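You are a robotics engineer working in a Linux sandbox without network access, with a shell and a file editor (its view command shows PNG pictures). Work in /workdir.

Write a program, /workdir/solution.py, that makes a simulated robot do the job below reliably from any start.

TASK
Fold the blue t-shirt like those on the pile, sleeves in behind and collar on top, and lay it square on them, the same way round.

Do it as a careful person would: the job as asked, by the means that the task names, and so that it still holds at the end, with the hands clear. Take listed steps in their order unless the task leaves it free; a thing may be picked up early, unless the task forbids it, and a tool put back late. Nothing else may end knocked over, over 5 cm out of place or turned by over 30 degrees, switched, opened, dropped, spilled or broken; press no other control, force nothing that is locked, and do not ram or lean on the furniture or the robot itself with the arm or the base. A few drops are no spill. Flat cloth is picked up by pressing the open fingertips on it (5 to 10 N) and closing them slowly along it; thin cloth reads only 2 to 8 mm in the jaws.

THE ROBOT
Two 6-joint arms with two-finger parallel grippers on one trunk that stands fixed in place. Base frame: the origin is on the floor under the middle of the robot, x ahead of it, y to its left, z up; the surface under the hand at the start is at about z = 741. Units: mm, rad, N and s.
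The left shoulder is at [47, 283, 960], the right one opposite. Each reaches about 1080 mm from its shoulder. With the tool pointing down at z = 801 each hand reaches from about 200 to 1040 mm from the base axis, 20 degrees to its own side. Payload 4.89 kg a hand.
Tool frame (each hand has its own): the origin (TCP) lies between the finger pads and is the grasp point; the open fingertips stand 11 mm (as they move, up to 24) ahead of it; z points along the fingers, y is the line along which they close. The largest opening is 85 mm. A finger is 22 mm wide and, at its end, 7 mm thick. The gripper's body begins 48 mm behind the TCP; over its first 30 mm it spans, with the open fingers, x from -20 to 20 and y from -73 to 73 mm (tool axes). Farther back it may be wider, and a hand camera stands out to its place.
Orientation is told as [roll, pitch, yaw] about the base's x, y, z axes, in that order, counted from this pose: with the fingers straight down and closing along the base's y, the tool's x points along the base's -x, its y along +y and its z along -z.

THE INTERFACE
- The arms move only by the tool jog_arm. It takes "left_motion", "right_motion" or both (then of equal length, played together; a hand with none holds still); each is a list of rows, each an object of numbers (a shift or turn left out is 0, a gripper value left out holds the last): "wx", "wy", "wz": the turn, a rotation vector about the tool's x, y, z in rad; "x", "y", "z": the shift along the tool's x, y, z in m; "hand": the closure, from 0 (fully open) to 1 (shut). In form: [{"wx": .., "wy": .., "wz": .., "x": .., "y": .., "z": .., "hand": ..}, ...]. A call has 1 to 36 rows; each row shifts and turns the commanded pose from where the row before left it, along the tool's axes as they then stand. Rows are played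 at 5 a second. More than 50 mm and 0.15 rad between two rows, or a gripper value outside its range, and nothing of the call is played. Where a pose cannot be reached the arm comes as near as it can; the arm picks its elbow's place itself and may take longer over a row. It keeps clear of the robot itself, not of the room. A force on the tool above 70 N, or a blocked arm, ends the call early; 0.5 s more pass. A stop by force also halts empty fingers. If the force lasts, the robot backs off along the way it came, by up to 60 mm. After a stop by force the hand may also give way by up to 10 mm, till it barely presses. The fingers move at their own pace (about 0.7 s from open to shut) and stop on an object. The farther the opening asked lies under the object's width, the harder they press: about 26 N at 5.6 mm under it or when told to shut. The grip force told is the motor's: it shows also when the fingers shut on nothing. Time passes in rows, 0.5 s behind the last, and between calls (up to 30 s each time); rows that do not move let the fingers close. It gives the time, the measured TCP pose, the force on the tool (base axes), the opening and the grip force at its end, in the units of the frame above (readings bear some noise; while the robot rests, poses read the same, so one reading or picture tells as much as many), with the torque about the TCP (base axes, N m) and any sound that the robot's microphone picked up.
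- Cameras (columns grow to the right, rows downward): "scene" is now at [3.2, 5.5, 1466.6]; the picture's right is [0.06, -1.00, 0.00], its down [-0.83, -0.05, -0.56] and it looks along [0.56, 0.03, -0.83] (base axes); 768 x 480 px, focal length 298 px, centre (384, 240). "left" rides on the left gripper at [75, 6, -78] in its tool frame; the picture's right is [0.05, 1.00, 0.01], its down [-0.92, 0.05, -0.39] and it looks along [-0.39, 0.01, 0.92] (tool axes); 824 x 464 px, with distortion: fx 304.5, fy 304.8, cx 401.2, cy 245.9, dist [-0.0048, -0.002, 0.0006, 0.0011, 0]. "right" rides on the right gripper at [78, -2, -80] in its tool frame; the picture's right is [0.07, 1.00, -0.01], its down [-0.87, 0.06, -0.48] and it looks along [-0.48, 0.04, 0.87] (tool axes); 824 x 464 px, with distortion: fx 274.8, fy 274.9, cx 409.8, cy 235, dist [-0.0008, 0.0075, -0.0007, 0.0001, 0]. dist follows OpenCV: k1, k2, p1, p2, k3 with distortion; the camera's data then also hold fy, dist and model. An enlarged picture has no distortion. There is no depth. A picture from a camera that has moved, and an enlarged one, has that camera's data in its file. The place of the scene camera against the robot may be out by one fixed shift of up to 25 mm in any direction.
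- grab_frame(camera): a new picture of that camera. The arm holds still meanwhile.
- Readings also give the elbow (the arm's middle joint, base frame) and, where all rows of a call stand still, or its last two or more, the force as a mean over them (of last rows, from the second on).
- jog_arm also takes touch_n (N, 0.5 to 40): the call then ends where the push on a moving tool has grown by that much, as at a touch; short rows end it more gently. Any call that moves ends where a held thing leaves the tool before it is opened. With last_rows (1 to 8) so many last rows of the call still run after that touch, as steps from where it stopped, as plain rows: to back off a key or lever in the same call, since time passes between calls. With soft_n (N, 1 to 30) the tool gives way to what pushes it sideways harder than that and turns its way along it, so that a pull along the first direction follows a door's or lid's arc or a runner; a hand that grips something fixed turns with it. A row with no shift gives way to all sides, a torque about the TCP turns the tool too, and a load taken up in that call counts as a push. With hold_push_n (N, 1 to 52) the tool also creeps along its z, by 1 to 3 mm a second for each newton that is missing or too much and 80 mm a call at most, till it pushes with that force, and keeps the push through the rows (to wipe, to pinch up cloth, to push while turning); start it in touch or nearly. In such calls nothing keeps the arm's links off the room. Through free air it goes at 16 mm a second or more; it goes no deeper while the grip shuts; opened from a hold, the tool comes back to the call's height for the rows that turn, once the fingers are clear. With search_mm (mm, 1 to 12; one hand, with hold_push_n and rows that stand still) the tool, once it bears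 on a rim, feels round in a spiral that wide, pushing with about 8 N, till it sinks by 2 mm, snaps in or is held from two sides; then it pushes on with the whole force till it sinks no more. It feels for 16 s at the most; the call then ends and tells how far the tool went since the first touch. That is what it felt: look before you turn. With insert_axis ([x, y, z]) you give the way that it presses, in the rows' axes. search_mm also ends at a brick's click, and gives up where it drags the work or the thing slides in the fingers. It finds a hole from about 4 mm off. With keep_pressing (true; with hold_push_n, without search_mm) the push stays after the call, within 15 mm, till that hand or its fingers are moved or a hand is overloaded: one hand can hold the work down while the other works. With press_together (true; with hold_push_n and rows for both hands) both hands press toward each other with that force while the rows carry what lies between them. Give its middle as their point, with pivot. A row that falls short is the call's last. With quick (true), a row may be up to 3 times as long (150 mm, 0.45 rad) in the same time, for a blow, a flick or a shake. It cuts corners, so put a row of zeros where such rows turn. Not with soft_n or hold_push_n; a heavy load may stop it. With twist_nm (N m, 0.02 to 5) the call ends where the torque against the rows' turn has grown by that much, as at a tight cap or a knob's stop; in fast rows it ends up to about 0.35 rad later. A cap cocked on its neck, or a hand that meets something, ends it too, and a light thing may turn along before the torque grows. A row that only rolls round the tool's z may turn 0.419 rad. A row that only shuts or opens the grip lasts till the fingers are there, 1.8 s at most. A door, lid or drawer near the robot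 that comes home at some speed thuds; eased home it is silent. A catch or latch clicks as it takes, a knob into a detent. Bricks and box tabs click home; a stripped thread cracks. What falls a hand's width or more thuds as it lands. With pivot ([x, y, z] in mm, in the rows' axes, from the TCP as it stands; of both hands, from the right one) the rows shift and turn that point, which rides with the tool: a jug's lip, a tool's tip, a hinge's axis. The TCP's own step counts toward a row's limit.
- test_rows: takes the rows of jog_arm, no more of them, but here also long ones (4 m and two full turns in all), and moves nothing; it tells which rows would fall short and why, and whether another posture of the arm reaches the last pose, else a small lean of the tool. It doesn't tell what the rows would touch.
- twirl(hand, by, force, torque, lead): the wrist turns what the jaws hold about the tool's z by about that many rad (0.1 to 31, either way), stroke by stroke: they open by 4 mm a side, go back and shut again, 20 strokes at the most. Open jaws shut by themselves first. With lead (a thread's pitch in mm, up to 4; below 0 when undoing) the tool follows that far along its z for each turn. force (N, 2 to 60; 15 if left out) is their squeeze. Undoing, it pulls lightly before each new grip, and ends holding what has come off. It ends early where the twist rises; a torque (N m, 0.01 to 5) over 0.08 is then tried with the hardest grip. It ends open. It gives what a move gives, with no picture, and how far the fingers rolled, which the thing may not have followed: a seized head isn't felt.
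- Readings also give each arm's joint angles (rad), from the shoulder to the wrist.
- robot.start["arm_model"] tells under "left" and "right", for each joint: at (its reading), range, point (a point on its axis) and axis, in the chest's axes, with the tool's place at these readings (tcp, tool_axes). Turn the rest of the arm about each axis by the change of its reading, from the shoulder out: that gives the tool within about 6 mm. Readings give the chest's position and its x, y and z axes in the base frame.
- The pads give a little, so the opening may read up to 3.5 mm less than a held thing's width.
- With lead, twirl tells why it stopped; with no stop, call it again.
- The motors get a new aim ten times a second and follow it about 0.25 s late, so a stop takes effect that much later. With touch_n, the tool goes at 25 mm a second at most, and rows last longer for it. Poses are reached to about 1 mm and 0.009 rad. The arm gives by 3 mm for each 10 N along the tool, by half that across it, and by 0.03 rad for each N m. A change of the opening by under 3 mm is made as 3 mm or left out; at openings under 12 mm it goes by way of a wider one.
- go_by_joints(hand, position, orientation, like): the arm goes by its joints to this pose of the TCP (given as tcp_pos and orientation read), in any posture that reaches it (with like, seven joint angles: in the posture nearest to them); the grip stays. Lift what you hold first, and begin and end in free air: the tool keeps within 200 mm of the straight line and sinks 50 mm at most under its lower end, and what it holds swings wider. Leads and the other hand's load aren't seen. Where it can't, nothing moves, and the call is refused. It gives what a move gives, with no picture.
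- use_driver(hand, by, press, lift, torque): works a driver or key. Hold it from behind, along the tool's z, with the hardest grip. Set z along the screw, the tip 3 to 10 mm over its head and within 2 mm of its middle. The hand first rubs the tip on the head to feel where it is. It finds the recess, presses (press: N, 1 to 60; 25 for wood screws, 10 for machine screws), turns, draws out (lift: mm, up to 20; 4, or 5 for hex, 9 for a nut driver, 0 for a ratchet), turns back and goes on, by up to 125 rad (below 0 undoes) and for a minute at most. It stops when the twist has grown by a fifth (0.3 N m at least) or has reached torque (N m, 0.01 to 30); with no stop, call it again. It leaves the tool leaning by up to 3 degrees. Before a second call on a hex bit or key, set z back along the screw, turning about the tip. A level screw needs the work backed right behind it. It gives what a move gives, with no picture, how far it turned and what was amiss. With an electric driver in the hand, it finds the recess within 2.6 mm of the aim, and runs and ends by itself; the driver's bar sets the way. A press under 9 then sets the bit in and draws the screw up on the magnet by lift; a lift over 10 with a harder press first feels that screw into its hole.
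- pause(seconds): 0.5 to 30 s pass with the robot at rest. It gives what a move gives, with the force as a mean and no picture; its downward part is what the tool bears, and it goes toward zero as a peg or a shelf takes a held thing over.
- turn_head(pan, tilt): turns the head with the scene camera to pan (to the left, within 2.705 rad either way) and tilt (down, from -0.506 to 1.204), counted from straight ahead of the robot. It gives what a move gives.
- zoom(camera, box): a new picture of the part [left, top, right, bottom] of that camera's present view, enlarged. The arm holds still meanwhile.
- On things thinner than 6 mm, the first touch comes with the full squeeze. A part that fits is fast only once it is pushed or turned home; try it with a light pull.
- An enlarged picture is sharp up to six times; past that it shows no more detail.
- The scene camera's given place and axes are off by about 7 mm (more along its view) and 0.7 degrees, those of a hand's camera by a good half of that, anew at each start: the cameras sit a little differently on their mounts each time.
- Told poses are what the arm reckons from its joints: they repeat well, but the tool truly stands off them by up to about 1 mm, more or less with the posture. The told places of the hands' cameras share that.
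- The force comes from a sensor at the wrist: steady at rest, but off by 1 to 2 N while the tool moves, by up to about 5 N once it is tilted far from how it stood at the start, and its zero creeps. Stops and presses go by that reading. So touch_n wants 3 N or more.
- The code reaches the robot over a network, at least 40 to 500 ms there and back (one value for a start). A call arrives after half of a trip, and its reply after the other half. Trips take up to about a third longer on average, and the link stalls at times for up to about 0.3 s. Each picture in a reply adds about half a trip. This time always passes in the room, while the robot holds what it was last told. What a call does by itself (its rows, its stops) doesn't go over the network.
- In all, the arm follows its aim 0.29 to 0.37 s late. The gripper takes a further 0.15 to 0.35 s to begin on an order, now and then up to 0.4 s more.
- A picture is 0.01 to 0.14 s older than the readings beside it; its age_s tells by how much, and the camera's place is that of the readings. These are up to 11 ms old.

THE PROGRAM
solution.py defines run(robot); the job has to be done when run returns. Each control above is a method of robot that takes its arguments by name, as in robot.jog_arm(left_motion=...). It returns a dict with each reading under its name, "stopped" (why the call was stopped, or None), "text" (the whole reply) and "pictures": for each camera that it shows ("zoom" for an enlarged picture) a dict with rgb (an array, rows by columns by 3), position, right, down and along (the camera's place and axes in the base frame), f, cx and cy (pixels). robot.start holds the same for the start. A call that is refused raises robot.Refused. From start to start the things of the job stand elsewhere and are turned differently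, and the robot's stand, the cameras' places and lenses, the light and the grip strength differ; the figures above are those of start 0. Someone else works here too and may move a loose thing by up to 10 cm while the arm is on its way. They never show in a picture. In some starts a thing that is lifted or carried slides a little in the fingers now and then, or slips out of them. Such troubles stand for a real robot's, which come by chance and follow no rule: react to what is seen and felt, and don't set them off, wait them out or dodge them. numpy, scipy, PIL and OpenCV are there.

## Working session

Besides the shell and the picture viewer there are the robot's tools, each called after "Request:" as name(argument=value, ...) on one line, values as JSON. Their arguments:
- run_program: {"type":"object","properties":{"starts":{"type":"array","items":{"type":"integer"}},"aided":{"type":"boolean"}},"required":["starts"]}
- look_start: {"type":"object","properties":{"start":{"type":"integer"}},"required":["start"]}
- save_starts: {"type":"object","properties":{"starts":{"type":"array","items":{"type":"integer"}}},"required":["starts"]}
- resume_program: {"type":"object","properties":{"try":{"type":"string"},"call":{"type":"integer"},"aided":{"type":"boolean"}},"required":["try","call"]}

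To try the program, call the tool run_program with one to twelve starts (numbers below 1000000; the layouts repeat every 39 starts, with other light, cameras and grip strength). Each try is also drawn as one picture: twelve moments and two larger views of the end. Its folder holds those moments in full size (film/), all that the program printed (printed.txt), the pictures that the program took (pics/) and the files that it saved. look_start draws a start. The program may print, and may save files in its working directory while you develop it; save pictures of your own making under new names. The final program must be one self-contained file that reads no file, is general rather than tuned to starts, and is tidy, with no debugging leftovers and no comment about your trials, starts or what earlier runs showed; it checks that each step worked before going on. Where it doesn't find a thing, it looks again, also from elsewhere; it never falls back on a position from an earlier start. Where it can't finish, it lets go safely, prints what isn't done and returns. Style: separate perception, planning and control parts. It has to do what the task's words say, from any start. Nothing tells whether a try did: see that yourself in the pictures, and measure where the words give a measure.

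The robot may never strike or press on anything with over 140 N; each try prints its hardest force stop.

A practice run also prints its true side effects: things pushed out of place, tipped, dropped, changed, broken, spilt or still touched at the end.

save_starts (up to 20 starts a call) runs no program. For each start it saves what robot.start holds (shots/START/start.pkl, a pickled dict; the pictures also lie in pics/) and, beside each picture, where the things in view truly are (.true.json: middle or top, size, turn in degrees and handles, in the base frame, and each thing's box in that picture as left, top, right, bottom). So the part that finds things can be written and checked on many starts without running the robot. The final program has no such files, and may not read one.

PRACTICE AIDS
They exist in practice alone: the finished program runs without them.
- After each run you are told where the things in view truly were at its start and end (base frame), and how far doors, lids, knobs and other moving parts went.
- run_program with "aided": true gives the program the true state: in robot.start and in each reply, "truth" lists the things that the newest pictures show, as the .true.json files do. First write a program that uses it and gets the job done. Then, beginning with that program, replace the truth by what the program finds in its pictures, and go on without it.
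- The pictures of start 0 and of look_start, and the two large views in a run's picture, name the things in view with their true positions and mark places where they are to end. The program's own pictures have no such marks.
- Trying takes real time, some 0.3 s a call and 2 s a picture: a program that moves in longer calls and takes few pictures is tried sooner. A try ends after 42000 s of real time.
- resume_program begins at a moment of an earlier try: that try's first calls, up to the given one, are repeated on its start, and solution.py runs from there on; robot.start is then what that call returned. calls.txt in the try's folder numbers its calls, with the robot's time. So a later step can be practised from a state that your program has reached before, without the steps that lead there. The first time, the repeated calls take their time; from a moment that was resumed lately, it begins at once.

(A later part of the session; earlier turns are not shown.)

```bash
cd /workdir; cat src/c_planning.py src/d_control.py
```

```text
# ------------------------------------------------------------------------------------ planning

def rest_pose(hand):
    """High up and to the side, where the arm hides nothing from the scene camera."""
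    return Pose(np.array([440.0, 350.0 if hand == "left" else -350.0, 1130.0]),
                pointing_down(0.0), FULL_GAP)


def viewing_pose(picture, pose, centre, radius):
    """Where a hand's camera sees a circle between its picture's upper edge and its fingers.

    `picture` is any picture of that camera, and `pose` the hand's pose when it was taken.
    """
    camera = pose.axes.T @ (picture["position"] - pose.tcp)
    along = pose.axes.T @ picture["along"]
    upper_edge = np.arctan2(-along[0], along[2]) - np.arctan(picture["cy"] / picture["f"])
    fingers = np.arctan((camera[0] - FINGER_WIDTH / 2) / (tip_lead(FULL_GAP) - camera[2]))
    height = radius / np.tan((fingers - upper_edge) / 2)
    axes = pointing_down(0.0) @ rotation([0, (fingers + upper_edge) / 2, 0])
    return Pose(centre + UP * height - axes @ camera, axes, FULL_GAP)


def surveying_poses(frame, height):
    """Both hands over the shirt's middle, cameras outward, each to see its own half."""
    return {hand_toward(side * frame.v): Pose(
        frame.point(0, side * 175, height), pointing_down(frame.angle - side * np.pi / 2), FULL_GAP)
        for side in (1, -1)}


# The inner finger presses on `point`, the outer one beyond the edge, toward `out`. The pinched
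# edge is taken to `goal`, and the fingers leave over it at the height `brush`.
Pinch = namedtuple("Pinch", "point out axes gap goal brush")


def pinch_axes(yaw, out, lean):
    return rotation(np.cross(UP, out) * lean) @ pointing_down(yaw)


def hand_toward(direction):
    return "left" if direction[1] > 0 else "right"


def side_fold(outline, frame, side, width, deeper):
    """The pinches that fold in what lies beyond one side of a strip of that width."""
    out = side * frame.v
    raised = 0 if side > 0 else 7

    def pinch(point, line, height):
        u, v = frame.local(point)
        return Pinch(frame.point(u, v), out, pinch_axes(frame.angle, out, 0.04), 38 + deeper,
                     frame.point(u, 2 * side * line - v, 16 + height), 10 + height)

    u, v = frame.local(outline.points)
    beyond = side * v > width / 2 + 22
    upper, lower = beyond & (u > 0.5 * u.max()), beyond & (u < 0.25 * u.max())
    pinches = {}
    if upper.any():
        along = sleeve_direction(frame, side)
        cuff = max(outline.points[upper], key=lambda point: point @ along)
        pinches[hand_toward(out)] = pinch(cuff - along * (29 + deeper), width / 2 + 9, raised)
    if lower.any():
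        corner = max(outline.points[lower], key=lambda point: point @ (out - frame.u))
        pinches[hand_toward(-out)] = pinch(corner + 22 * frame.u - out * (26 + deeper),
                                           width / 2 - 2, 0)
    return pinches


def half_fold(outline, strip, deeper):
    """The pinches that take the strip's shoulders down to its hem."""
    frame, bite = strip.frame, 28 + deeper
    spread = strip.width / 2 - 20
    u, v = frame.local(outline.points)
    shoulders = np.mean([u[abs(v - side * spread) < 4].max() for side in (1, -1)])
    pinches = {}
    for side in (1, -1):
        pinches[hand_toward(side * frame.v)] = Pinch(
            frame.point(shoulders - bite, side * spread), frame.u,
            pinch_axes(frame.angle - side * np.pi / 2, frame.u, 0.08), bite + 16,
            frame.point(bite + 4 - strip.length / 2, side * spread, 30), 24)
    return pinches


def closing_path(pressed, pinch):
    """The outer finger sweeps the edge up against the inner one, which stays in place."""
    inner = finger_of(pressed, -pinch.out)
    gaps = [*np.linspace(pinch.gap, 0, 8)[1:], 0]
    return [finger_at(inner, -pinch.out, pressed.axes, gap) for gap in gaps]


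def folding_path(pinch, rise, steps):
    """Half an ellipse over the fold line, flat enough not to pull on what stays lying."""
    start = pinch.point + 3 * UP
    chord = pinch.goal - start
    top = UP * rise * np.linalg.norm(chord[:2]) / 2
    return [tips_at(start + chord * (1 - np.cos(t)) / 2 + top * np.sin(t), pinch.axes, 0)
            for t in np.linspace(0, np.pi, steps + 1)[1:]]


def brushing_path(pose, onward, z):
    """The jaws open, and the trailing finger strokes the upturned edge flat at the height z."""
    gap, start = 26, finger_of(pose, -onward)
    low = np.array([start[0], start[1], z])
    opening = [finger_at(start, -onward, pose.axes, g)._replace(gap=gap) for g in (0, gap / 2, gap)]
    stroke = [low + onward * step for step in (0, 10, 20, 30)] + [low + onward * 35 + UP * 45]
    return opening + [finger_at(point, -onward, pose.axes, gap) for point in stroke]


def turning_path(model, start, goal):
    """Open fingertips, one behind the other on the packet, take it from one frame to another."""
    def path(yaw, turn):
        steps = int(max(abs(turn) / 0.13, np.linalg.norm(goal.origin - start.origin) / 20)) + 2
        return [tips_at(start.toward(goal, share).origin, pointing_down(yaw + turn * share),
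                        FULL_GAP) for share in np.linspace(0, 1, steps)]

    def cost(poses):
        rolls = np.unwrap([model.posture(pose.tcp, pose.axes).roll for pose in poses])
        return max(abs(rolls).max(), model.MAX_ROLL - 0.1), len(poses)

    turn = wrap(goal.angle - start.angle)
    yaws = start.angle + np.pi / 2, start.angle - np.pi / 2
    turns = turn, turn - np.copysign(2 * np.pi, turn)
    return min((path(*choice) for choice in product(yaws, turns)), key=cost)


class SideGrip(namedtuple("SideGrip", "side tilt skew camera")):
    """A hold on a long side of the packet, one finger under it and one on top.

    The hand leans outward by `tilt`, and along the packet by `skew`, which leaves the pads'
    plane as it is and lets a far arm reach. `camera` tells which end the camera is turned to.
    """

    AHEAD = 33.0  # from the packet's middle toward the collar, whose end is the limp one
    DEPTH = 36.0

    def axes(self, frame):
        inward = -self.side * frame.v * np.sin(self.tilt) - UP * np.cos(self.tilt)
        z = inward * np.cos(self.skew) + frame.u * np.sin(self.skew)
        x = (frame.u * np.cos(self.skew) - inward * np.sin(self.skew)) * self.camera
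        return np.column_stack([x, np.cross(z, x), z])

    def pose(self, frame, width, depth=DEPTH, gap=0.0, height=0.0):
        """The lower finger skims the frame's plane, `depth` inside the packet's edge."""
        axes = self.axes(frame)
        skim = 1 + FINGER_THICKNESS * abs(axes[2, 1]) + FINGER_WIDTH / 2 * abs(axes[2, 0])
        point = frame.point(self.AHEAD + 12 * np.sin(self.skew),
                            self.side * (width / 2 - depth), height + skim)
        return finger_at(point, self.side * frame.v, axes, gap)

    def hover(self, frame, width):
        return self.pose(frame, width, -25, 58, 90)

    def taking_path(self, frame, width):
        """The lower finger slides under the edge while the upper one comes straight down."""
        def depth(gap):
            return self.DEPTH - gap * np.cos(self.tilt)

        path = [self.pose(frame, width, min(-14, depth(58)), 58, h) for h in (50, 30, 15, 5, 0)]
        for gap in (58, 52, 46, 40, 33, 26, 19, 12, 6, 0, 0):
            path.append(self.pose(frame, width, depth(gap), gap)._replace(gap=max(gap - 6, 0)))
        return path

    def leaving_path(self, frame, width):
        opening = [self.pose(frame, width, gap=gap)._replace(gap=40) for gap in (0, 20, 40)]
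        out = [self.pose(frame, width, self.DEPTH - step, 40) for step in (12, 24, 36, 48, 60)]
        return opening + out + [self.pose(frame, width, self.DEPTH - 68, 40, 50)]


def landing_frames(goal):
    """The trailing fold touches down first, and the rest is drawn out flat from it."""
    steps = (-90, 135), (-85, 115), (-72, 99), (-56, 85), (-41, 70), (-27, 55), (-14, 39), \
        (-5, 24), (0, 10)
    return [goal.shifted(u, 0, height) for u, height in steps]


def carrying_frames(start, goal, steps):
    """Up from the table, and across to where the landing begins."""
    over = landing_frames(goal)[0]
    lifted = start.shifted(-25, 0, over.origin[2] - start.origin[2])
    return ([start.toward(lifted, share) for share in np.linspace(0, 1, steps // 2 + 1)[1:]],
            [lifted.toward(over, share) for share in np.linspace(0, 1, steps + 1)[1:]])


class CarryPlanner:
    """Chooses both hands' grips, and where the packet is to lie when they take it."""

    def __init__(self, models, pile, width, table_z):
        self.models, self.pile, self.width, self.table_z = models, pile, width, table_z

    def plan(self, packet, spots):
        """The grips, and the packet's frame or one at a spot, with the least strain and skew."""
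        goal = self.pile.frame
        frames = [Frame(spot, goal.angle + turn)
                  for spot in spots for turn in np.linspace(-1.2, 1.2, 7)]
        if abs(wrap(packet.angle - goal.angle)) < 1.4:
            frames.append(packet)
        best = (np.inf, None, None)
        for cost, grips in self.landing_choices()[:16]:
            if cost > best[0]:
                break
            for frame in frames:
                total = (cost + self.strain(grips, frame) + 0.25 * (frame is not packet)
                         + 0.05 * abs(wrap(frame.angle - goal.angle))
                         + 5e-4 * abs(np.linalg.norm(frame.origin - goal.origin) - 370))
                if total < best[0]:
                    best = (total, grips, frame)
        return best[1:]

    def landing_choices(self):
        """Pairs of grips with what they cost over the pile, the best first."""
        frames = landing_frames(self.pile.frame)
        leans = [(tilt, skew) for tilt in (0.8, 0.65, 0.5, 0.35)
                 for skew in np.linspace(-0.9, 0.9, 19) if np.cos(tilt) * np.cos(skew) > 0.58]
        choices = []
        for side in (1, -1):
            grips, postures, costs = {}, {}, {}
            for hand, own_side in zip(HANDS, (side, -side)):
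                grips[hand] = [SideGrip(own_side, *lean, end) for lean in leans for end in (1, -1)]
                postures[hand], costs[hand] = self.arm_strain(hand, [
                    [grip.pose(frames[0], self.width), grip.pose(frames[-1], self.width),
                     grip.pose(frames[-1], self.width, -25, 40)] for grip in grips[hand]])
                costs[hand] += [abs(grip.skew) + 0.8 - grip.tilt for grip in grips[hand]]
            for i, j in product(*(np.argsort(costs[hand])[:60] for hand in HANDS)):
                crowding = self.crowding(postures["left"], i, postures["right"], j)
                choices.append((costs["left"][i] + costs["right"][j] + crowding,
                                {"left": grips["left"][i], "right": grips["right"][j]}))
        return sorted(choices, key=lambda choice: choice[0])

    def strain(self, grips, start):
        """How far taking the packet at a frame and carrying it over breaks the arms' limits."""
        lift, across = carrying_frames(start, self.pile.frame, 3)
        postures, total = {}, 0.0
        for hand, grip in grips.items():
            path = [grip.hover(start, self.width), grip.pose(start, self.width, -15, 58)]
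            path += [grip.pose(frame, self.width) for frame in [start] + lift + across]
            postures[hand], strain = self.arm_strain(hand, [path])
            total += strain[0]
        return total + self.crowding(postures["left"], 0, postures["right"], 0)

    def arm_strain(self, hand, paths):
        """An arm's postures along paths; for each, the cm by which it breaks its worst limit."""
        model = self.models[hand]
        posture = model.postures(paths)
        u, v = self.pile.frame.local(posture.balls)
        over_pile = (abs(u) < self.pile.length / 2 + 40) & (abs(v) < self.pile.width / 2 + 40)
        ground = np.where(over_pile, self.pile.frame.origin[2], self.table_z)
        excess = [posture.span - model.MAX_SPAN, model.MIN_SPAN - posture.span,
                  200 * (abs(np.unwrap(posture.roll)) - model.MAX_ROLL),
                  (ground + 1.2 * posture.radii - posture.balls[..., 2]).max(-1)]
        return posture, np.maximum(np.max(excess, (0, 2)), 0) / 10

    @staticmethod
    def crowding(left, i, right, j):
        """A cost that grows as the arms come within 45 mm of each other on paths i and j."""
        return (max(45 - clearance(left.balls[i], right.balls[j], left.radii), 0) / 30) ** 2


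# ------------------------------------------------------------------------------------- control

class Arms:
    """Plays paths of poses on the robot and keeps its newest readings."""

    ROW_SHIFT, ROW_TURN, ROWS_A_CALL = 48.0, 0.145, 36

    def __init__(self, robot):
        self.robot = robot
        self.reading = robot.start
        self.models = {hand: ArmModel(robot.start, hand) for hand in HANDS}

    def pose(self, hand):
        turn = Rotation.from_euler("xyz", self.reading[hand + "_orientation"]).as_matrix()
        return Pose(np.array(self.reading[hand + "_tcp_pos"], float), turn @ pointing_down(0.0),
                    self.reading[hand + "_finger_gap"])

    def push(self, hand):
        return self.reading[hand + "_contact_force"][2]

    def nearest(self, point):
        return min(HANDS, key=lambda hand: np.linalg.norm(self.models[hand].base - point))

    def holding(self, hands, thickness):
        return all(thickness < self.pose(hand).gap < 20 for hand in hands)

    def balls(self, camera):
        """What of the arms may stand in a camera's view, as pairs of centre and radius."""
        balls = []
        for hand, model in self.models.items():
            posture = model.posture(*self.pose(hand)[:2])
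            chain = list(zip(posture.balls, posture.radii + 20))
            balls += chain[:-model.HAND_BALLS] if hand == camera else chain
        return balls

    def play(self, paths):
        """Follows paths of equal length, one for each hand. False if the robot stopped early."""
        rows = {hand: [] for hand in paths}
        last = {hand: self.pose(hand) for hand in paths}
        for poses in zip(*paths.values()):
            goals = {hand: self.models[hand].within_reach(pose) for hand, pose in zip(paths, poses)}
            count = max(self.rows_between(last[hand], goals[hand]) for hand in paths)
            for hand in paths:
                rows[hand] += self.rows(last[hand], goals[hand], count)
            last = goals
        for first in range(0, max(map(len, rows.values())), self.ROWS_A_CALL):
            self.reading = self.robot.jog_arm(**{
                hand + "_motion": rows[hand][first:first + self.ROWS_A_CALL] for hand in paths})
            if self.reading["stopped"]:
                return False
        return True

    def progress(self, paths):
        """The index of the poses in the paths that the hands stand nearest to."""
        return int(np.argmin(sum(
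            np.linalg.norm([pose.tcp - self.pose(hand).tcp for pose in path], axis=1)
            for hand, path in paths.items())))

    def play_to_end(self, paths):
        """Follows paths, going on from where the robot stops when a hand loses its hold."""
        for _ in range(len(paths) + 1):
            if self.play(paths):
                return
            reached = self.progress(paths)
            paths = {hand: path[reached:] for hand, path in paths.items()}

    def play_or_return(self, paths):
        """Follows paths; if stopped well before their end, goes back and returns False."""
        if self.play(paths):
            return True
        reached = self.progress(paths)
        onward = reached + 1 >= 0.8 * max(map(len, paths.values()))
        self.play_to_end({hand: path[reached::1 if onward else -1] for hand, path in paths.items()})
        return onward

    def rows_between(self, start, goal):
        shift = np.linalg.norm(goal.tcp - start.tcp) / self.ROW_SHIFT
        turn = np.linalg.norm(turn_between(start.axes, goal.axes)) / self.ROW_TURN
        return int(max(shift, turn)) + 1

    @staticmethod
    def rows(start, goal, count):
        turn = turn_between(start.axes, goal.axes) / count
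        shift = (goal.tcp - start.tcp) / count / 1000
        closure = np.clip(1 - goal.gap / FULL_GAP, 0, 1)
        return [dict(zip(("x", "y", "z", "wx", "wy", "wz", "hand"),
                         map(float, [*(shift @ start.axes @ rotation(turn * k)), *turn, closure])))
                for k in range(count)]

    def move(self, goals):
        """Takes hands through free air to poses, and makes sure that they got there."""
        for _ in range(3):
            steps = max(self.rows_between(self.pose(hand), goals[hand]) for hand in goals) + 1
            self.play(self.in_turn({hand: self.models[hand].way(self.pose(hand), goal, steps)
                                    for hand, goal in goals.items()}))
            if all(np.linalg.norm(tips_of(self.pose(hand)) - tips_of(goal)) < 15
                   for hand, goal in goals.items()):
                return
        raise Unfinished("an arm does not get to where it is needed")

    def in_turn(self, ways):
        """Both hands' ways, with one hand waiting as long as it takes to keep the arms apart."""
        if len(ways) < 2:
            return ways
        steps = len(ways["left"])

        def staggered(first, second, wait):
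            return {first: ways[first] + ways[first][-1:] * wait,
                    second: [self.pose(second)] * wait + ways[second]}

        def room(paths):
            left, right = (self.models[hand].postures([paths[hand]]) for hand in HANDS)
            return min(clearance(left.balls, right.balls, left.radii), 50) // 5

        return max((staggered(*order, wait) for wait in (0, steps // 2, steps)
                    for order in (HANDS, HANDS[::-1])), key=room)

    def rest(self):
        self.move({hand: rest_pose(hand) for hand in HANDS})

    def press(self, hands, force, rows=4):
        self.reading = self.robot.jog_arm(
            hold_push_n=force, **{hand + "_motion": [{}] * rows for hand in hands})

    def rise(self, hands, gap):
        """Opens the fingers where they are, then lifts them off the cloth."""
        poses = {hand: self.pose(hand) for hand in hands}
        self.play({hand: [Pose(pose.tcp + UP * height, pose.axes, max(gap, pose.gap))
                          for height in (1, 2, 3, 4, 20, 60)] for hand, pose in poses.items()})


class Eyes:
    """Takes the pictures, from wherever a thing shows whole."""

    def __init__(self, robot, arms):
        self.robot, self.arms = robot, arms
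        self.mounts = {hand: (robot.start["pictures"][hand], arms.pose(hand)) for hand in HANDS}
        self.offsets = dict.fromkeys(HANDS)

    def shot(self, camera):
        """A picture, with a hand camera's place corrected, and the arms' balls at that moment."""
        picture = dict(self.robot.grab_frame(camera=camera)["pictures"][camera])
        if camera in HANDS:
            pose = self.arms.pose(camera)
            if self.offsets[camera] is None and pose.gap > FULL_GAP - 1:
                self.offsets[camera] = camera_offset(picture, pose)
            if self.offsets[camera] is not None:
                picture["position"] = picture["position"] + pose.axes @ self.offsets[camera]
        return picture, self.arms.balls(camera)

    def view(self, cameras, centre, radius):
        return TopView([self.shot(camera) for camera in cameras], centre, radius)

    def search(self, find, z):
        """A rough outline from the scene camera, which turns until it finds the thing."""
        self.arms.rest()
        for pan, tilt in ((0.0, 0.95), (-0.5, 0.9), (0.5, 0.9), (0.0, 0.7)):
            self.robot.turn_head(pan=pan, tilt=tilt)
            outline = find(self.view(["scene"], np.array([600.0, 0.0, z]), 850))
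            if outline:
                return outline
        outline = find(self.view(HANDS, np.array([600.0, 0.0, z]), 850))
        if not outline:
            raise Unfinished(f"the {find.__name__} is nowhere to be seen")
        return outline

    def from_above(self, find, centre, radius, stand):
        """The view and the outline of a thing that is thought to lie within a circle.

        `stand(centre, extra)` gives the poses of the hands that look, with extra room in view.
        """
        for attempt in range(4):
            poses = stand(centre, 15 * attempt)
            self.arms.move({hand: poses.get(hand, rest_pose(hand)) for hand in HANDS})
            view = self.view(poses, centre, radius + 100 + 20 * attempt)
            outline = find(view)
            if outline and view.shows_all_of(outline) and (
                    attempt == 3 or np.linalg.norm(outline.centre - centre) < 0.2 * radius):
                return view, outline
            centre = (outline or self.search(find, centre[2])).centre
        raise Unfinished(f"the {find.__name__} does not show whole")

    def survey(self, centre, radius, angle):
        """The outline of the shirt at its full length, by both hands' cameras."""
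        return self.from_above(TopView.shirt, centre, radius, lambda at, extra: surveying_poses(
            Frame(at, angle), 310 + 2 * extra))[1]

    def inspect(self, find, hand, centre, radius):
        """The view and the outline of a folded shirt, by one hand's camera."""
        return self.from_above(find, centre, radius, lambda at, extra: {
            hand: viewing_pose(*self.mounts[hand], at, radius + 25 + extra)})

    def height_of(self, find, hand, outline):
        """The z of an outline that a hand has just inspected, by a second look from aside."""
        pose = self.arms.pose(hand)
        camera = self.shot(hand)[0]["position"]
        for step in np.array([-120.0, 120.0]) * np.sign(pose.tcp[1]):
            self.arms.move({hand: pose._replace(tcp=pose.tcp + [0, step, 0])})
            shot = self.shot(hand)
            view = TopView([shot], outline.centre, outline.radius + 100)
            other = find(view)
            if other and view.shows_all_of(other) and abs(other.area / outline.area - 1) < 0.1:
                return height_by_parallax([outline, other], [camera, shot[0]["position"]])
        raise Unfinished(f"the height of the {find.__name__} cannot be seen")

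    def has_moved(self, outline, flat=False):
        """Whether any camera, from where it is now, sees that a thing has left its outline."""
        return any(self.view([camera], outline.centre, outline.radius + 80)
                   .contradicts(outline, margin, flat)
                   for camera, margin in (("left", 15), ("right", 15), ("scene", 50)))
```

```bash
cd /workdir; cat src/e_job.py; cat dev/hook.py dev/hook2.py dev/mk.sh dev/ed.py
```

```text
# ----------------------------------------------------------------------------------------- job

class Job:
    """The steps of the job. Each looks, acts, and looks again until it has worked."""

    ATTEMPTS = 5
    TOLERANCE = 25.0
    FLAT_THICKNESS, FOLDED_THICKNESS = 2.3, 20.0

    def __init__(self, robot):
        self.arms = Arms(robot)
        self.eyes = Eyes(robot, self.arms)
        self.table_z = NOMINAL_TABLE_Z
        self.outline = self.frame = None  # of the shirt as last seen; the origin is on its hem
        self.packet = self.pile = self.pile_outline = self.pile_hand = None

    def steps(self):
        return [("finding the shirt and the pile", self.find_things),
                ("folding in the first side", lambda: self.fold_side(1)),
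                ("folding in the second side", lambda: self.fold_side(-1)),
                ("folding the shirt in half", self.fold_in_half),
                ("laying it on the pile", self.stack),
                ("making sure that it lies square", self.check_result)]

    def find_things(self):
        rough_pile = self.eyes.search(TopView.pile, self.table_z + self.FOLDED_THICKNESS)
        rough = self.eyes.search(TopView.shirt, self.table_z)
        angle = flat_shirt_frame(rough).angle
        rough = self.eyes.survey(rough.centre, rough.radius, angle)
        self.feel_table(rough.centre)
        self.pile_hand = self.arms.nearest(rough_pile.centre)
        _, outline = self.eyes.inspect(TopView.pile, self.pile_hand, rough_pile.centre,
                                       rough_pile.radius)
        z = self.eyes.height_of(TopView.pile, self.pile_hand, outline)
        self.pile_outline = Outline(outline.points + UP * (z - outline.centre[2]))
        self.look_at_pile()
        self.outline = self.eyes.survey(self.on_table(rough.centre, 3), rough.radius, angle)
        self.frame = flat_shirt_frame(self.outline).shifted(0, 0, -3)

    def on_table(self, point, height=0.0):
        return np.array([point[0], point[1], self.table_z + height])

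    def feel_table(self, point):
        """Finds the table's height by a light press on the flat shirt."""
        hand = self.arms.nearest(point)
        self.arms.move({other: tips_at(self.on_table(point, 28), pointing_down(0.0), 20)
                        if other == hand else rest_pose(other) for other in HANDS})
        unloaded = self.arms.push(hand)
        for _ in range(self.ATTEMPTS):
            self.arms.press([hand], 6, rows=8)
            if self.arms.push(hand) - unloaded > 4:
                self.table_z = tips_of(self.arms.pose(hand))[2] - self.FLAT_THICKNESS
                self.arms.rise([hand], 0)
                return
        raise Unfinished("the table cannot be felt")

    def look_at_pile(self):
        for attempt in range(self.ATTEMPTS):
            view, self.pile_outline = self.eyes.inspect(
                TopView.pile, self.pile_hand, self.pile_outline.centre,
                self.pile_outline.radius + 8 * attempt)
            (best, box), (second, _), *_ = collar_scores(view, self.pile_outline)
            if best > 1.3 * second:
                self.pile = box._replace(frame=box.frame.shifted(0, 0, self.FOLDED_THICKNESS / 2))
                return
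        raise Unfinished("no collar shows on the pile")

    def look_at_shirt(self):
        middle = self.frame.point(self.frame.local(self.outline.centre)[0], 0, 4)
        outline = self.eyes.survey(middle, self.outline.radius, self.frame.angle)
        self.frame, self.outline = follow(self.frame, self.outline, outline), outline

    def look_at_packet(self, expected):
        """Finds the folded shirt near a frame on the surface that it lies on."""
        half = self.FOLDED_THICKNESS / 2 + 2
        _, self.outline = self.eyes.inspect(TopView.shirt, self.pile_hand,
                                            expected.point(0, 0, half), self.pile_outline.radius)
        box = self.outline.box(expected.angle)
        self.packet = box._replace(frame=box.frame.shifted(0, 0, -half))

    def fold_side(self, side):
        for attempt in range(self.ATTEMPTS):
            pinches = side_fold(self.outline, self.frame, side, self.pile.width, 3 * attempt)
            if not pinches:
                return
            self.fold(pinches, rise=0.8, steps=10)
            self.look_at_shirt()
        raise Unfinished("the side does not stay folded in")

    def fold_in_half(self):
        for attempt in range(self.ATTEMPTS):
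            strip = self.outline.box(self.frame.angle)
            strip = strip._replace(frame=Frame(self.on_table(strip.frame.origin), strip.frame.angle))
            if self.fold(half_fold(self.outline, strip, 3 * attempt), rise=0.55, steps=16):
                self.look_at_packet(Frame(strip.frame.point(-strip.length / 4 - 10, 0),
                                          strip.frame.angle + np.pi))
                if self.packet.length < 0.7 * strip.length:
                    return
            self.look_at_shirt()
        raise Unfinished("the shoulders do not stay in the fingers")

    def fold(self, pinches, rise, steps):
        """Pinches up an edge and lays it over. If it slips, lays it back and returns False."""
        arms = self.arms

        def over(pinch, height):
            return finger_at(pinch.point + UP * height, -pinch.out, pinch.axes, pinch.gap)

        arms.move({hand: over(pinch, 65) for hand, pinch in pinches.items()})
        if self.eyes.has_moved(self.outline, flat=True):
            return False
        arms.play({hand: [over(pinch, height) for height in (45, 28, 16, 8)]
                   for hand, pinch in pinches.items()})
        arms.press(pinches, 7)
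        arms.play({hand: closing_path(arms.pose(hand), pinch) for hand, pinch in pinches.items()})
        if not arms.holding(pinches, 1.2):
            arms.rise(pinches, 30)
            return False
        paths = {hand: folding_path(pinch, rise, steps) for hand, pinch in pinches.items()}
        folded = arms.play_or_return(paths)
        onward = -1 if folded else 1
        arms.play({hand: brushing_path(arms.pose(hand), onward * pinch.out,
                                       self.table_z + (pinch.brush if folded else 7))
                   for hand, pinch in pinches.items()})
        return folded

    def stack(self):
        spots = [self.frame.point(u, v) for u in (150, 220, 290) for v in (-140, -70, 0, 70, 140)]
        for _ in range(self.ATTEMPTS + 2):
            planner = CarryPlanner(self.arms.models, self.pile, self.packet.width, self.table_z)
            grips, spot = planner.plan(self.packet.frame, spots)
            if spot is not self.packet.frame:
                expected = self.turn_packet(spot)
            elif self.carry_packet(grips):
                return
            else:
                expected = spot
            self.look_at_pile()
            self.look_at_packet(expected)
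        raise Unfinished("the folded shirt does not stay in the fingers")

    def turn_packet(self, goal):
        """Slides and turns the packet under two fingertips; returns where it should now lie."""
        arms, start = self.arms, self.packet.frame
        hand = arms.nearest(start.toward(goal, 0.5).origin)
        path = turning_path(arms.models[hand], start, goal)

        def raised(pose, height):
            return pose._replace(tcp=pose.tcp + UP * height)

        arms.move({other: raised(path[0], 75) if other == hand else rest_pose(other)
                   for other in HANDS})
        if self.eyes.has_moved(self.outline):
            return start
        arms.play({hand: [raised(path[0], height) for height in (50, 30, 14)]})
        arms.press([hand], 4)
        pressed = arms.pose(hand).tcp[2] - path[0].tcp[2]
        arms.play({hand: [raised(pose, pressed) for pose in path[1:]]})
        turned = turn_between(path[0].axes, arms.pose(hand).axes)[2]
        arms.rise([hand], 0)
        return Frame(self.on_table(arms.pose(hand).tcp), start.angle - turned)

    def carry_packet(self, grips):
        """Takes the packet to the pile. If that fails, lays it back and returns False."""
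        arms, start, width = self.arms, self.packet.frame, self.packet.width

        def along(frames):
            return {hand: [grip.pose(frame, width) for frame in frames]
                    for hand, grip in grips.items()}

        def let_go(frame):
            arms.play({hand: grip.leaving_path(frame, width) for hand, grip in grips.items()})

        arms.move({hand: grip.hover(start, width) for hand, grip in grips.items()})
        if self.eyes.has_moved(self.outline):
            return False
        arms.play({hand: grip.taking_path(start, width) for hand, grip in grips.items()})
        lift, across = carrying_frames(start, self.pile.frame, 14)
        if arms.holding(HANDS, 3.5) and arms.play_or_return(along([start] + lift + across)):
            if arms.holding(HANDS, 1.2) and not self.eyes.has_moved(self.pile_outline):
                landing = landing_frames(self.pile.frame)
                arms.play_to_end(along(landing))
                let_go(landing[-1])
                return True
            arms.play_to_end(along(across[::-1] + landing_frames(start)))
        let_go(start)
        return False

    def check_result(self):
        self.look_at_packet(self.pile.frame)
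        self.arms.rest()
        error = edge_error(self.packet, self.pile)
        if error > self.TOLERANCE:
            raise Unfinished(f"an edge of the shirt lies {error:.0f} mm off the pile's")

    def let_go(self):
        """Opens the hands and takes them clear, as far as the robot still moves."""
        try:
            self.arms.rise(HANDS, 40)
            self.arms.rest()
        except (Unfinished, self.arms.robot.Refused) as trouble:
            print(f"The hands may not be clear: {trouble}.")


def run(robot):
    job = Job(robot)
    steps = job.steps()
    for index, (_, step) in enumerate(steps):
        try:
            step()
        except (Unfinished, robot.Refused) as trouble:
            job.let_go()
            print(f"Stopped: {trouble}. Not done: {', '.join(name for name, _ in steps[index:])}.")
            return
    print("The blue t-shirt lies folded on the pile.")
# ---- development hooks
import builtins, time, pickle
_log=open('log.txt','w'); _t0=time.time()
def log(*a): builtins.print(*a,file=_log,flush=True)
def print(*a): log('PRINT',*a); builtins.print(*a)
class Spy:
    def __init__(s,r): s.r=r; s.start=r.start; s.Refused=r.Refused; s.truth=r.start.get('truth'); s.n=0
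    def __getattr__(s,k):
        def f(**kw):
            import sys
            l=getattr(s.r,k)(**kw); s.n+=1
            if l.get('truth'): s.truth=l['truth']
            if k=='jog_arm':
                fr=sys._getframe(1); names=[]
                while fr and fr.f_code.co_name not in('run','_run','do'): names.append(fr.f_code.co_name); fr=fr.f_back
                log('J%d %s t=%.1f rt=%.0f'%(s.n,'<'.join(names[:3]),l['time'],time.time()-_t0),*['| %s %s F%s gap %s'%(h[0],np.round(l[h+'_tcp_pos']).astype(int).tolist(),np.round(l[h+'_contact_force']).astype(int).tolist(),l[h+'_finger_gap']) for h in HANDS if h+'_motion' in kw],l['stopped'])
            return l
        return f
_play=Arms.play
def play(self,paths):
    ok=_play(self,paths)
    for h,p in paths.items():
        g=self.models[h].within_reach(p[-1]); e=np.linalg.norm(self.pose(h).tcp-g.tcp); a=np.linalg.norm(turn_between(self.pose(h).axes,g.axes))
        if e>5 or a>.04: log('SHORT',h,round(e,1),round(a,2),self.reading['text'][:200].replace('\n',' '))
    return ok
Arms.play=play
def things(robot):
    t=robot.truth
    return t['things'] if isinstance(t,dict) else (t or [])
def fmt(b): return 'box(%.0f %.0f z%.0f a%.1f L%.0f W%.0f)'%(*b.frame.origin,np.degrees(wrap(b.frame.angle)),b.length,b.width)
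def show(robot,F,tag=''):
    for t in things(robot):
        if t['name'].startswith('blue'):
            f=lambda P:np.round((np.array(P)-F.origin)@np.array([F.u,F.v,UP]).T).astype(int).tolist()
            log('TRUTH',tag,'own',f(t['own_corners']),'neck',f(t['neck']),'corners',f(t['corners']),'mid',f(t['centre']),'top',round(t['top_z']-F.origin[2]))
def after(cls,name,fn):
    old=getattr(cls,name)
    def new(self,*a,**k):
        r=old(self,*a,**k); fn(self,r,*a); return r
    setattr(cls,name,new)
def _found(j,r):
    sh=[t for t in things(j.arms.robot) if t['name'].startswith('blue')]
    log('FOUND table %.1f'%j.table_z,sh and sh[0]['centre'][2]-2,'pile',fmt(j.pile),'cams',[None if o is None else np.round(o).tolist() for o in j.eyes.offsets.values()]); show(j.arms.robot,j.frame,'flat')
after(Job,'find_things',_found)
after(Job,'look_at_shirt',lambda j,r:show(j.arms.robot,j.frame,'shirt'))
_k=[0]
def _packet(j,r,e):
    log('PACKET',fmt(j.packet),'off',np.round(e.local(j.packet.frame.origin)).tolist(),'turn %.1f'%np.degrees(wrap(j.packet.frame.angle-e.angle)),'overhang %.0f'%j.outline.overhang(j.packet)); show(j.arms.robot,j.packet.frame,'packet')
    F=e if e is j.pile.frame else j.packet.frame; g=np.arange(150,-150,-.75)
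    P=F.point(0,0,12)+g[:,None,None]*F.u+g[None,:,None]*F.v
    im=cv2.remap(np.asarray(_shot[0]['rgb'],np.uint8),*np.float32(project(_shot[0],P)),cv2.INTER_CUBIC)[:,:,::-1].copy()
    a,b=j.pile.width/1.5,j.pile.length/1.5; cv2.rectangle(im,(int(200-a),int(200-b)),(int(200+a),int(200+b)),(0,0,255),1)
    cv2.imwrite('top_final.png' if e is j.pile.frame else 'top_%d.png'%_k[0],im); _k[0]+=1
after(Job,'look_at_packet',_packet)
_shot=[None]
after(Eyes,'shot',lambda e,r,c:_shot.__setitem__(0,r[0]))
after(Eyes,'has_moved',lambda e,r,o:r and log('MOVED',e.robot.n))
after(CarryPlanner,'plan',lambda p,r,k,s:log('PLAN',[np.round(g,2).tolist() for g in r[0].values()],np.round(r[1].origin[:2]),round(np.degrees(wrap(r[1].angle))),r[1] is k))
after(Job,'check_result',lambda j,r:log('EDGE %.0f'%edge_error(j.packet,j.pile)))
_job=[None]
after(Job,'steps',lambda j,r:_job.__setitem__(0,j))
KEYS= {0: [504.9, 244.3], 1: [524.6, 198.7], 2: [689.8, 329.5], 3: [521.4, 206.2], 4: [654.9, 392.1], 5: [550.6, 415.7], 6: [507.4, 238.4], 7: [672.1, 252.5], 8: [511.7, 227.4], 9: [691.0, 372.9], 10: [626.1, 197.2], 11: [531.5, 338.9], 12: [560.9, 218.0], 13: [594.2, 180.4], 14: [590.6, 270.3], 15: [549.5, 110.0], 16: [576.9, 255.5], 17: [678.6, 335.3], 18: [635.8, 430.7], 19: [520.6, 208.5]}
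def which(robot): return min(KEYS,key=lambda i:np.linalg.norm(np.array(KEYS[i])-robot.start['left_tcp_pos'][:2]))
def zoom_at(robot,P,half,name):
    c=robot.grab_frame(camera='scene')['pictures']['scene']; u,v=project(c,P); r=c['f']*half/((P-c['position'])@c['along'])
    z=robot.zoom(camera='scene',box=[int(max(0,u-r*1.3)),int(max(0,v-r)),int(min(768,u+r*1.3)),int(min(480,v+r))])
    cv2.imwrite(name+'.png',np.asarray(z['pictures']['zoom']['rgb'],np.uint8)[:,:,::-1])
def variant(robot): pass
_run=run
def run(robot):
    robot=Spy(robot); variant(robot); _run(robot); j=_job[0]
    if j.pile: zoom_at(robot,j.pile.frame.origin,170,'side_final'); show(robot,j.pile.frame,'final')
cd /workdir; cat src/[a-e]_*.py > /tmp/core.py; cat src/[a-e]_*.py dev/hook.py dev/hook2.py "$@" > solution.py; python3 -c "import ast;ast.parse(open('solution.py').read())"; python3 -m pyflakes /tmp/core.py 2>/dev/null

def sub(f,a,b):
    f='/workdir/src/'+f; s=open(f).read(); assert s.count(a)==1,(f,a,s.count(a)); open(f,'w').write(s.replace(a,b))
def between(f,a,b,new):
    f='/workdir/src/'+f; s=open(f).read(); i=s.index(a); j=s.index(b,i) if b else len(s); open(f,'w').write(s[:i]+new+s[j:])
A,B,C,D,J='a_geometry.py','b_perception.py','c_planning.py','d_control.py','e_job.py'
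```

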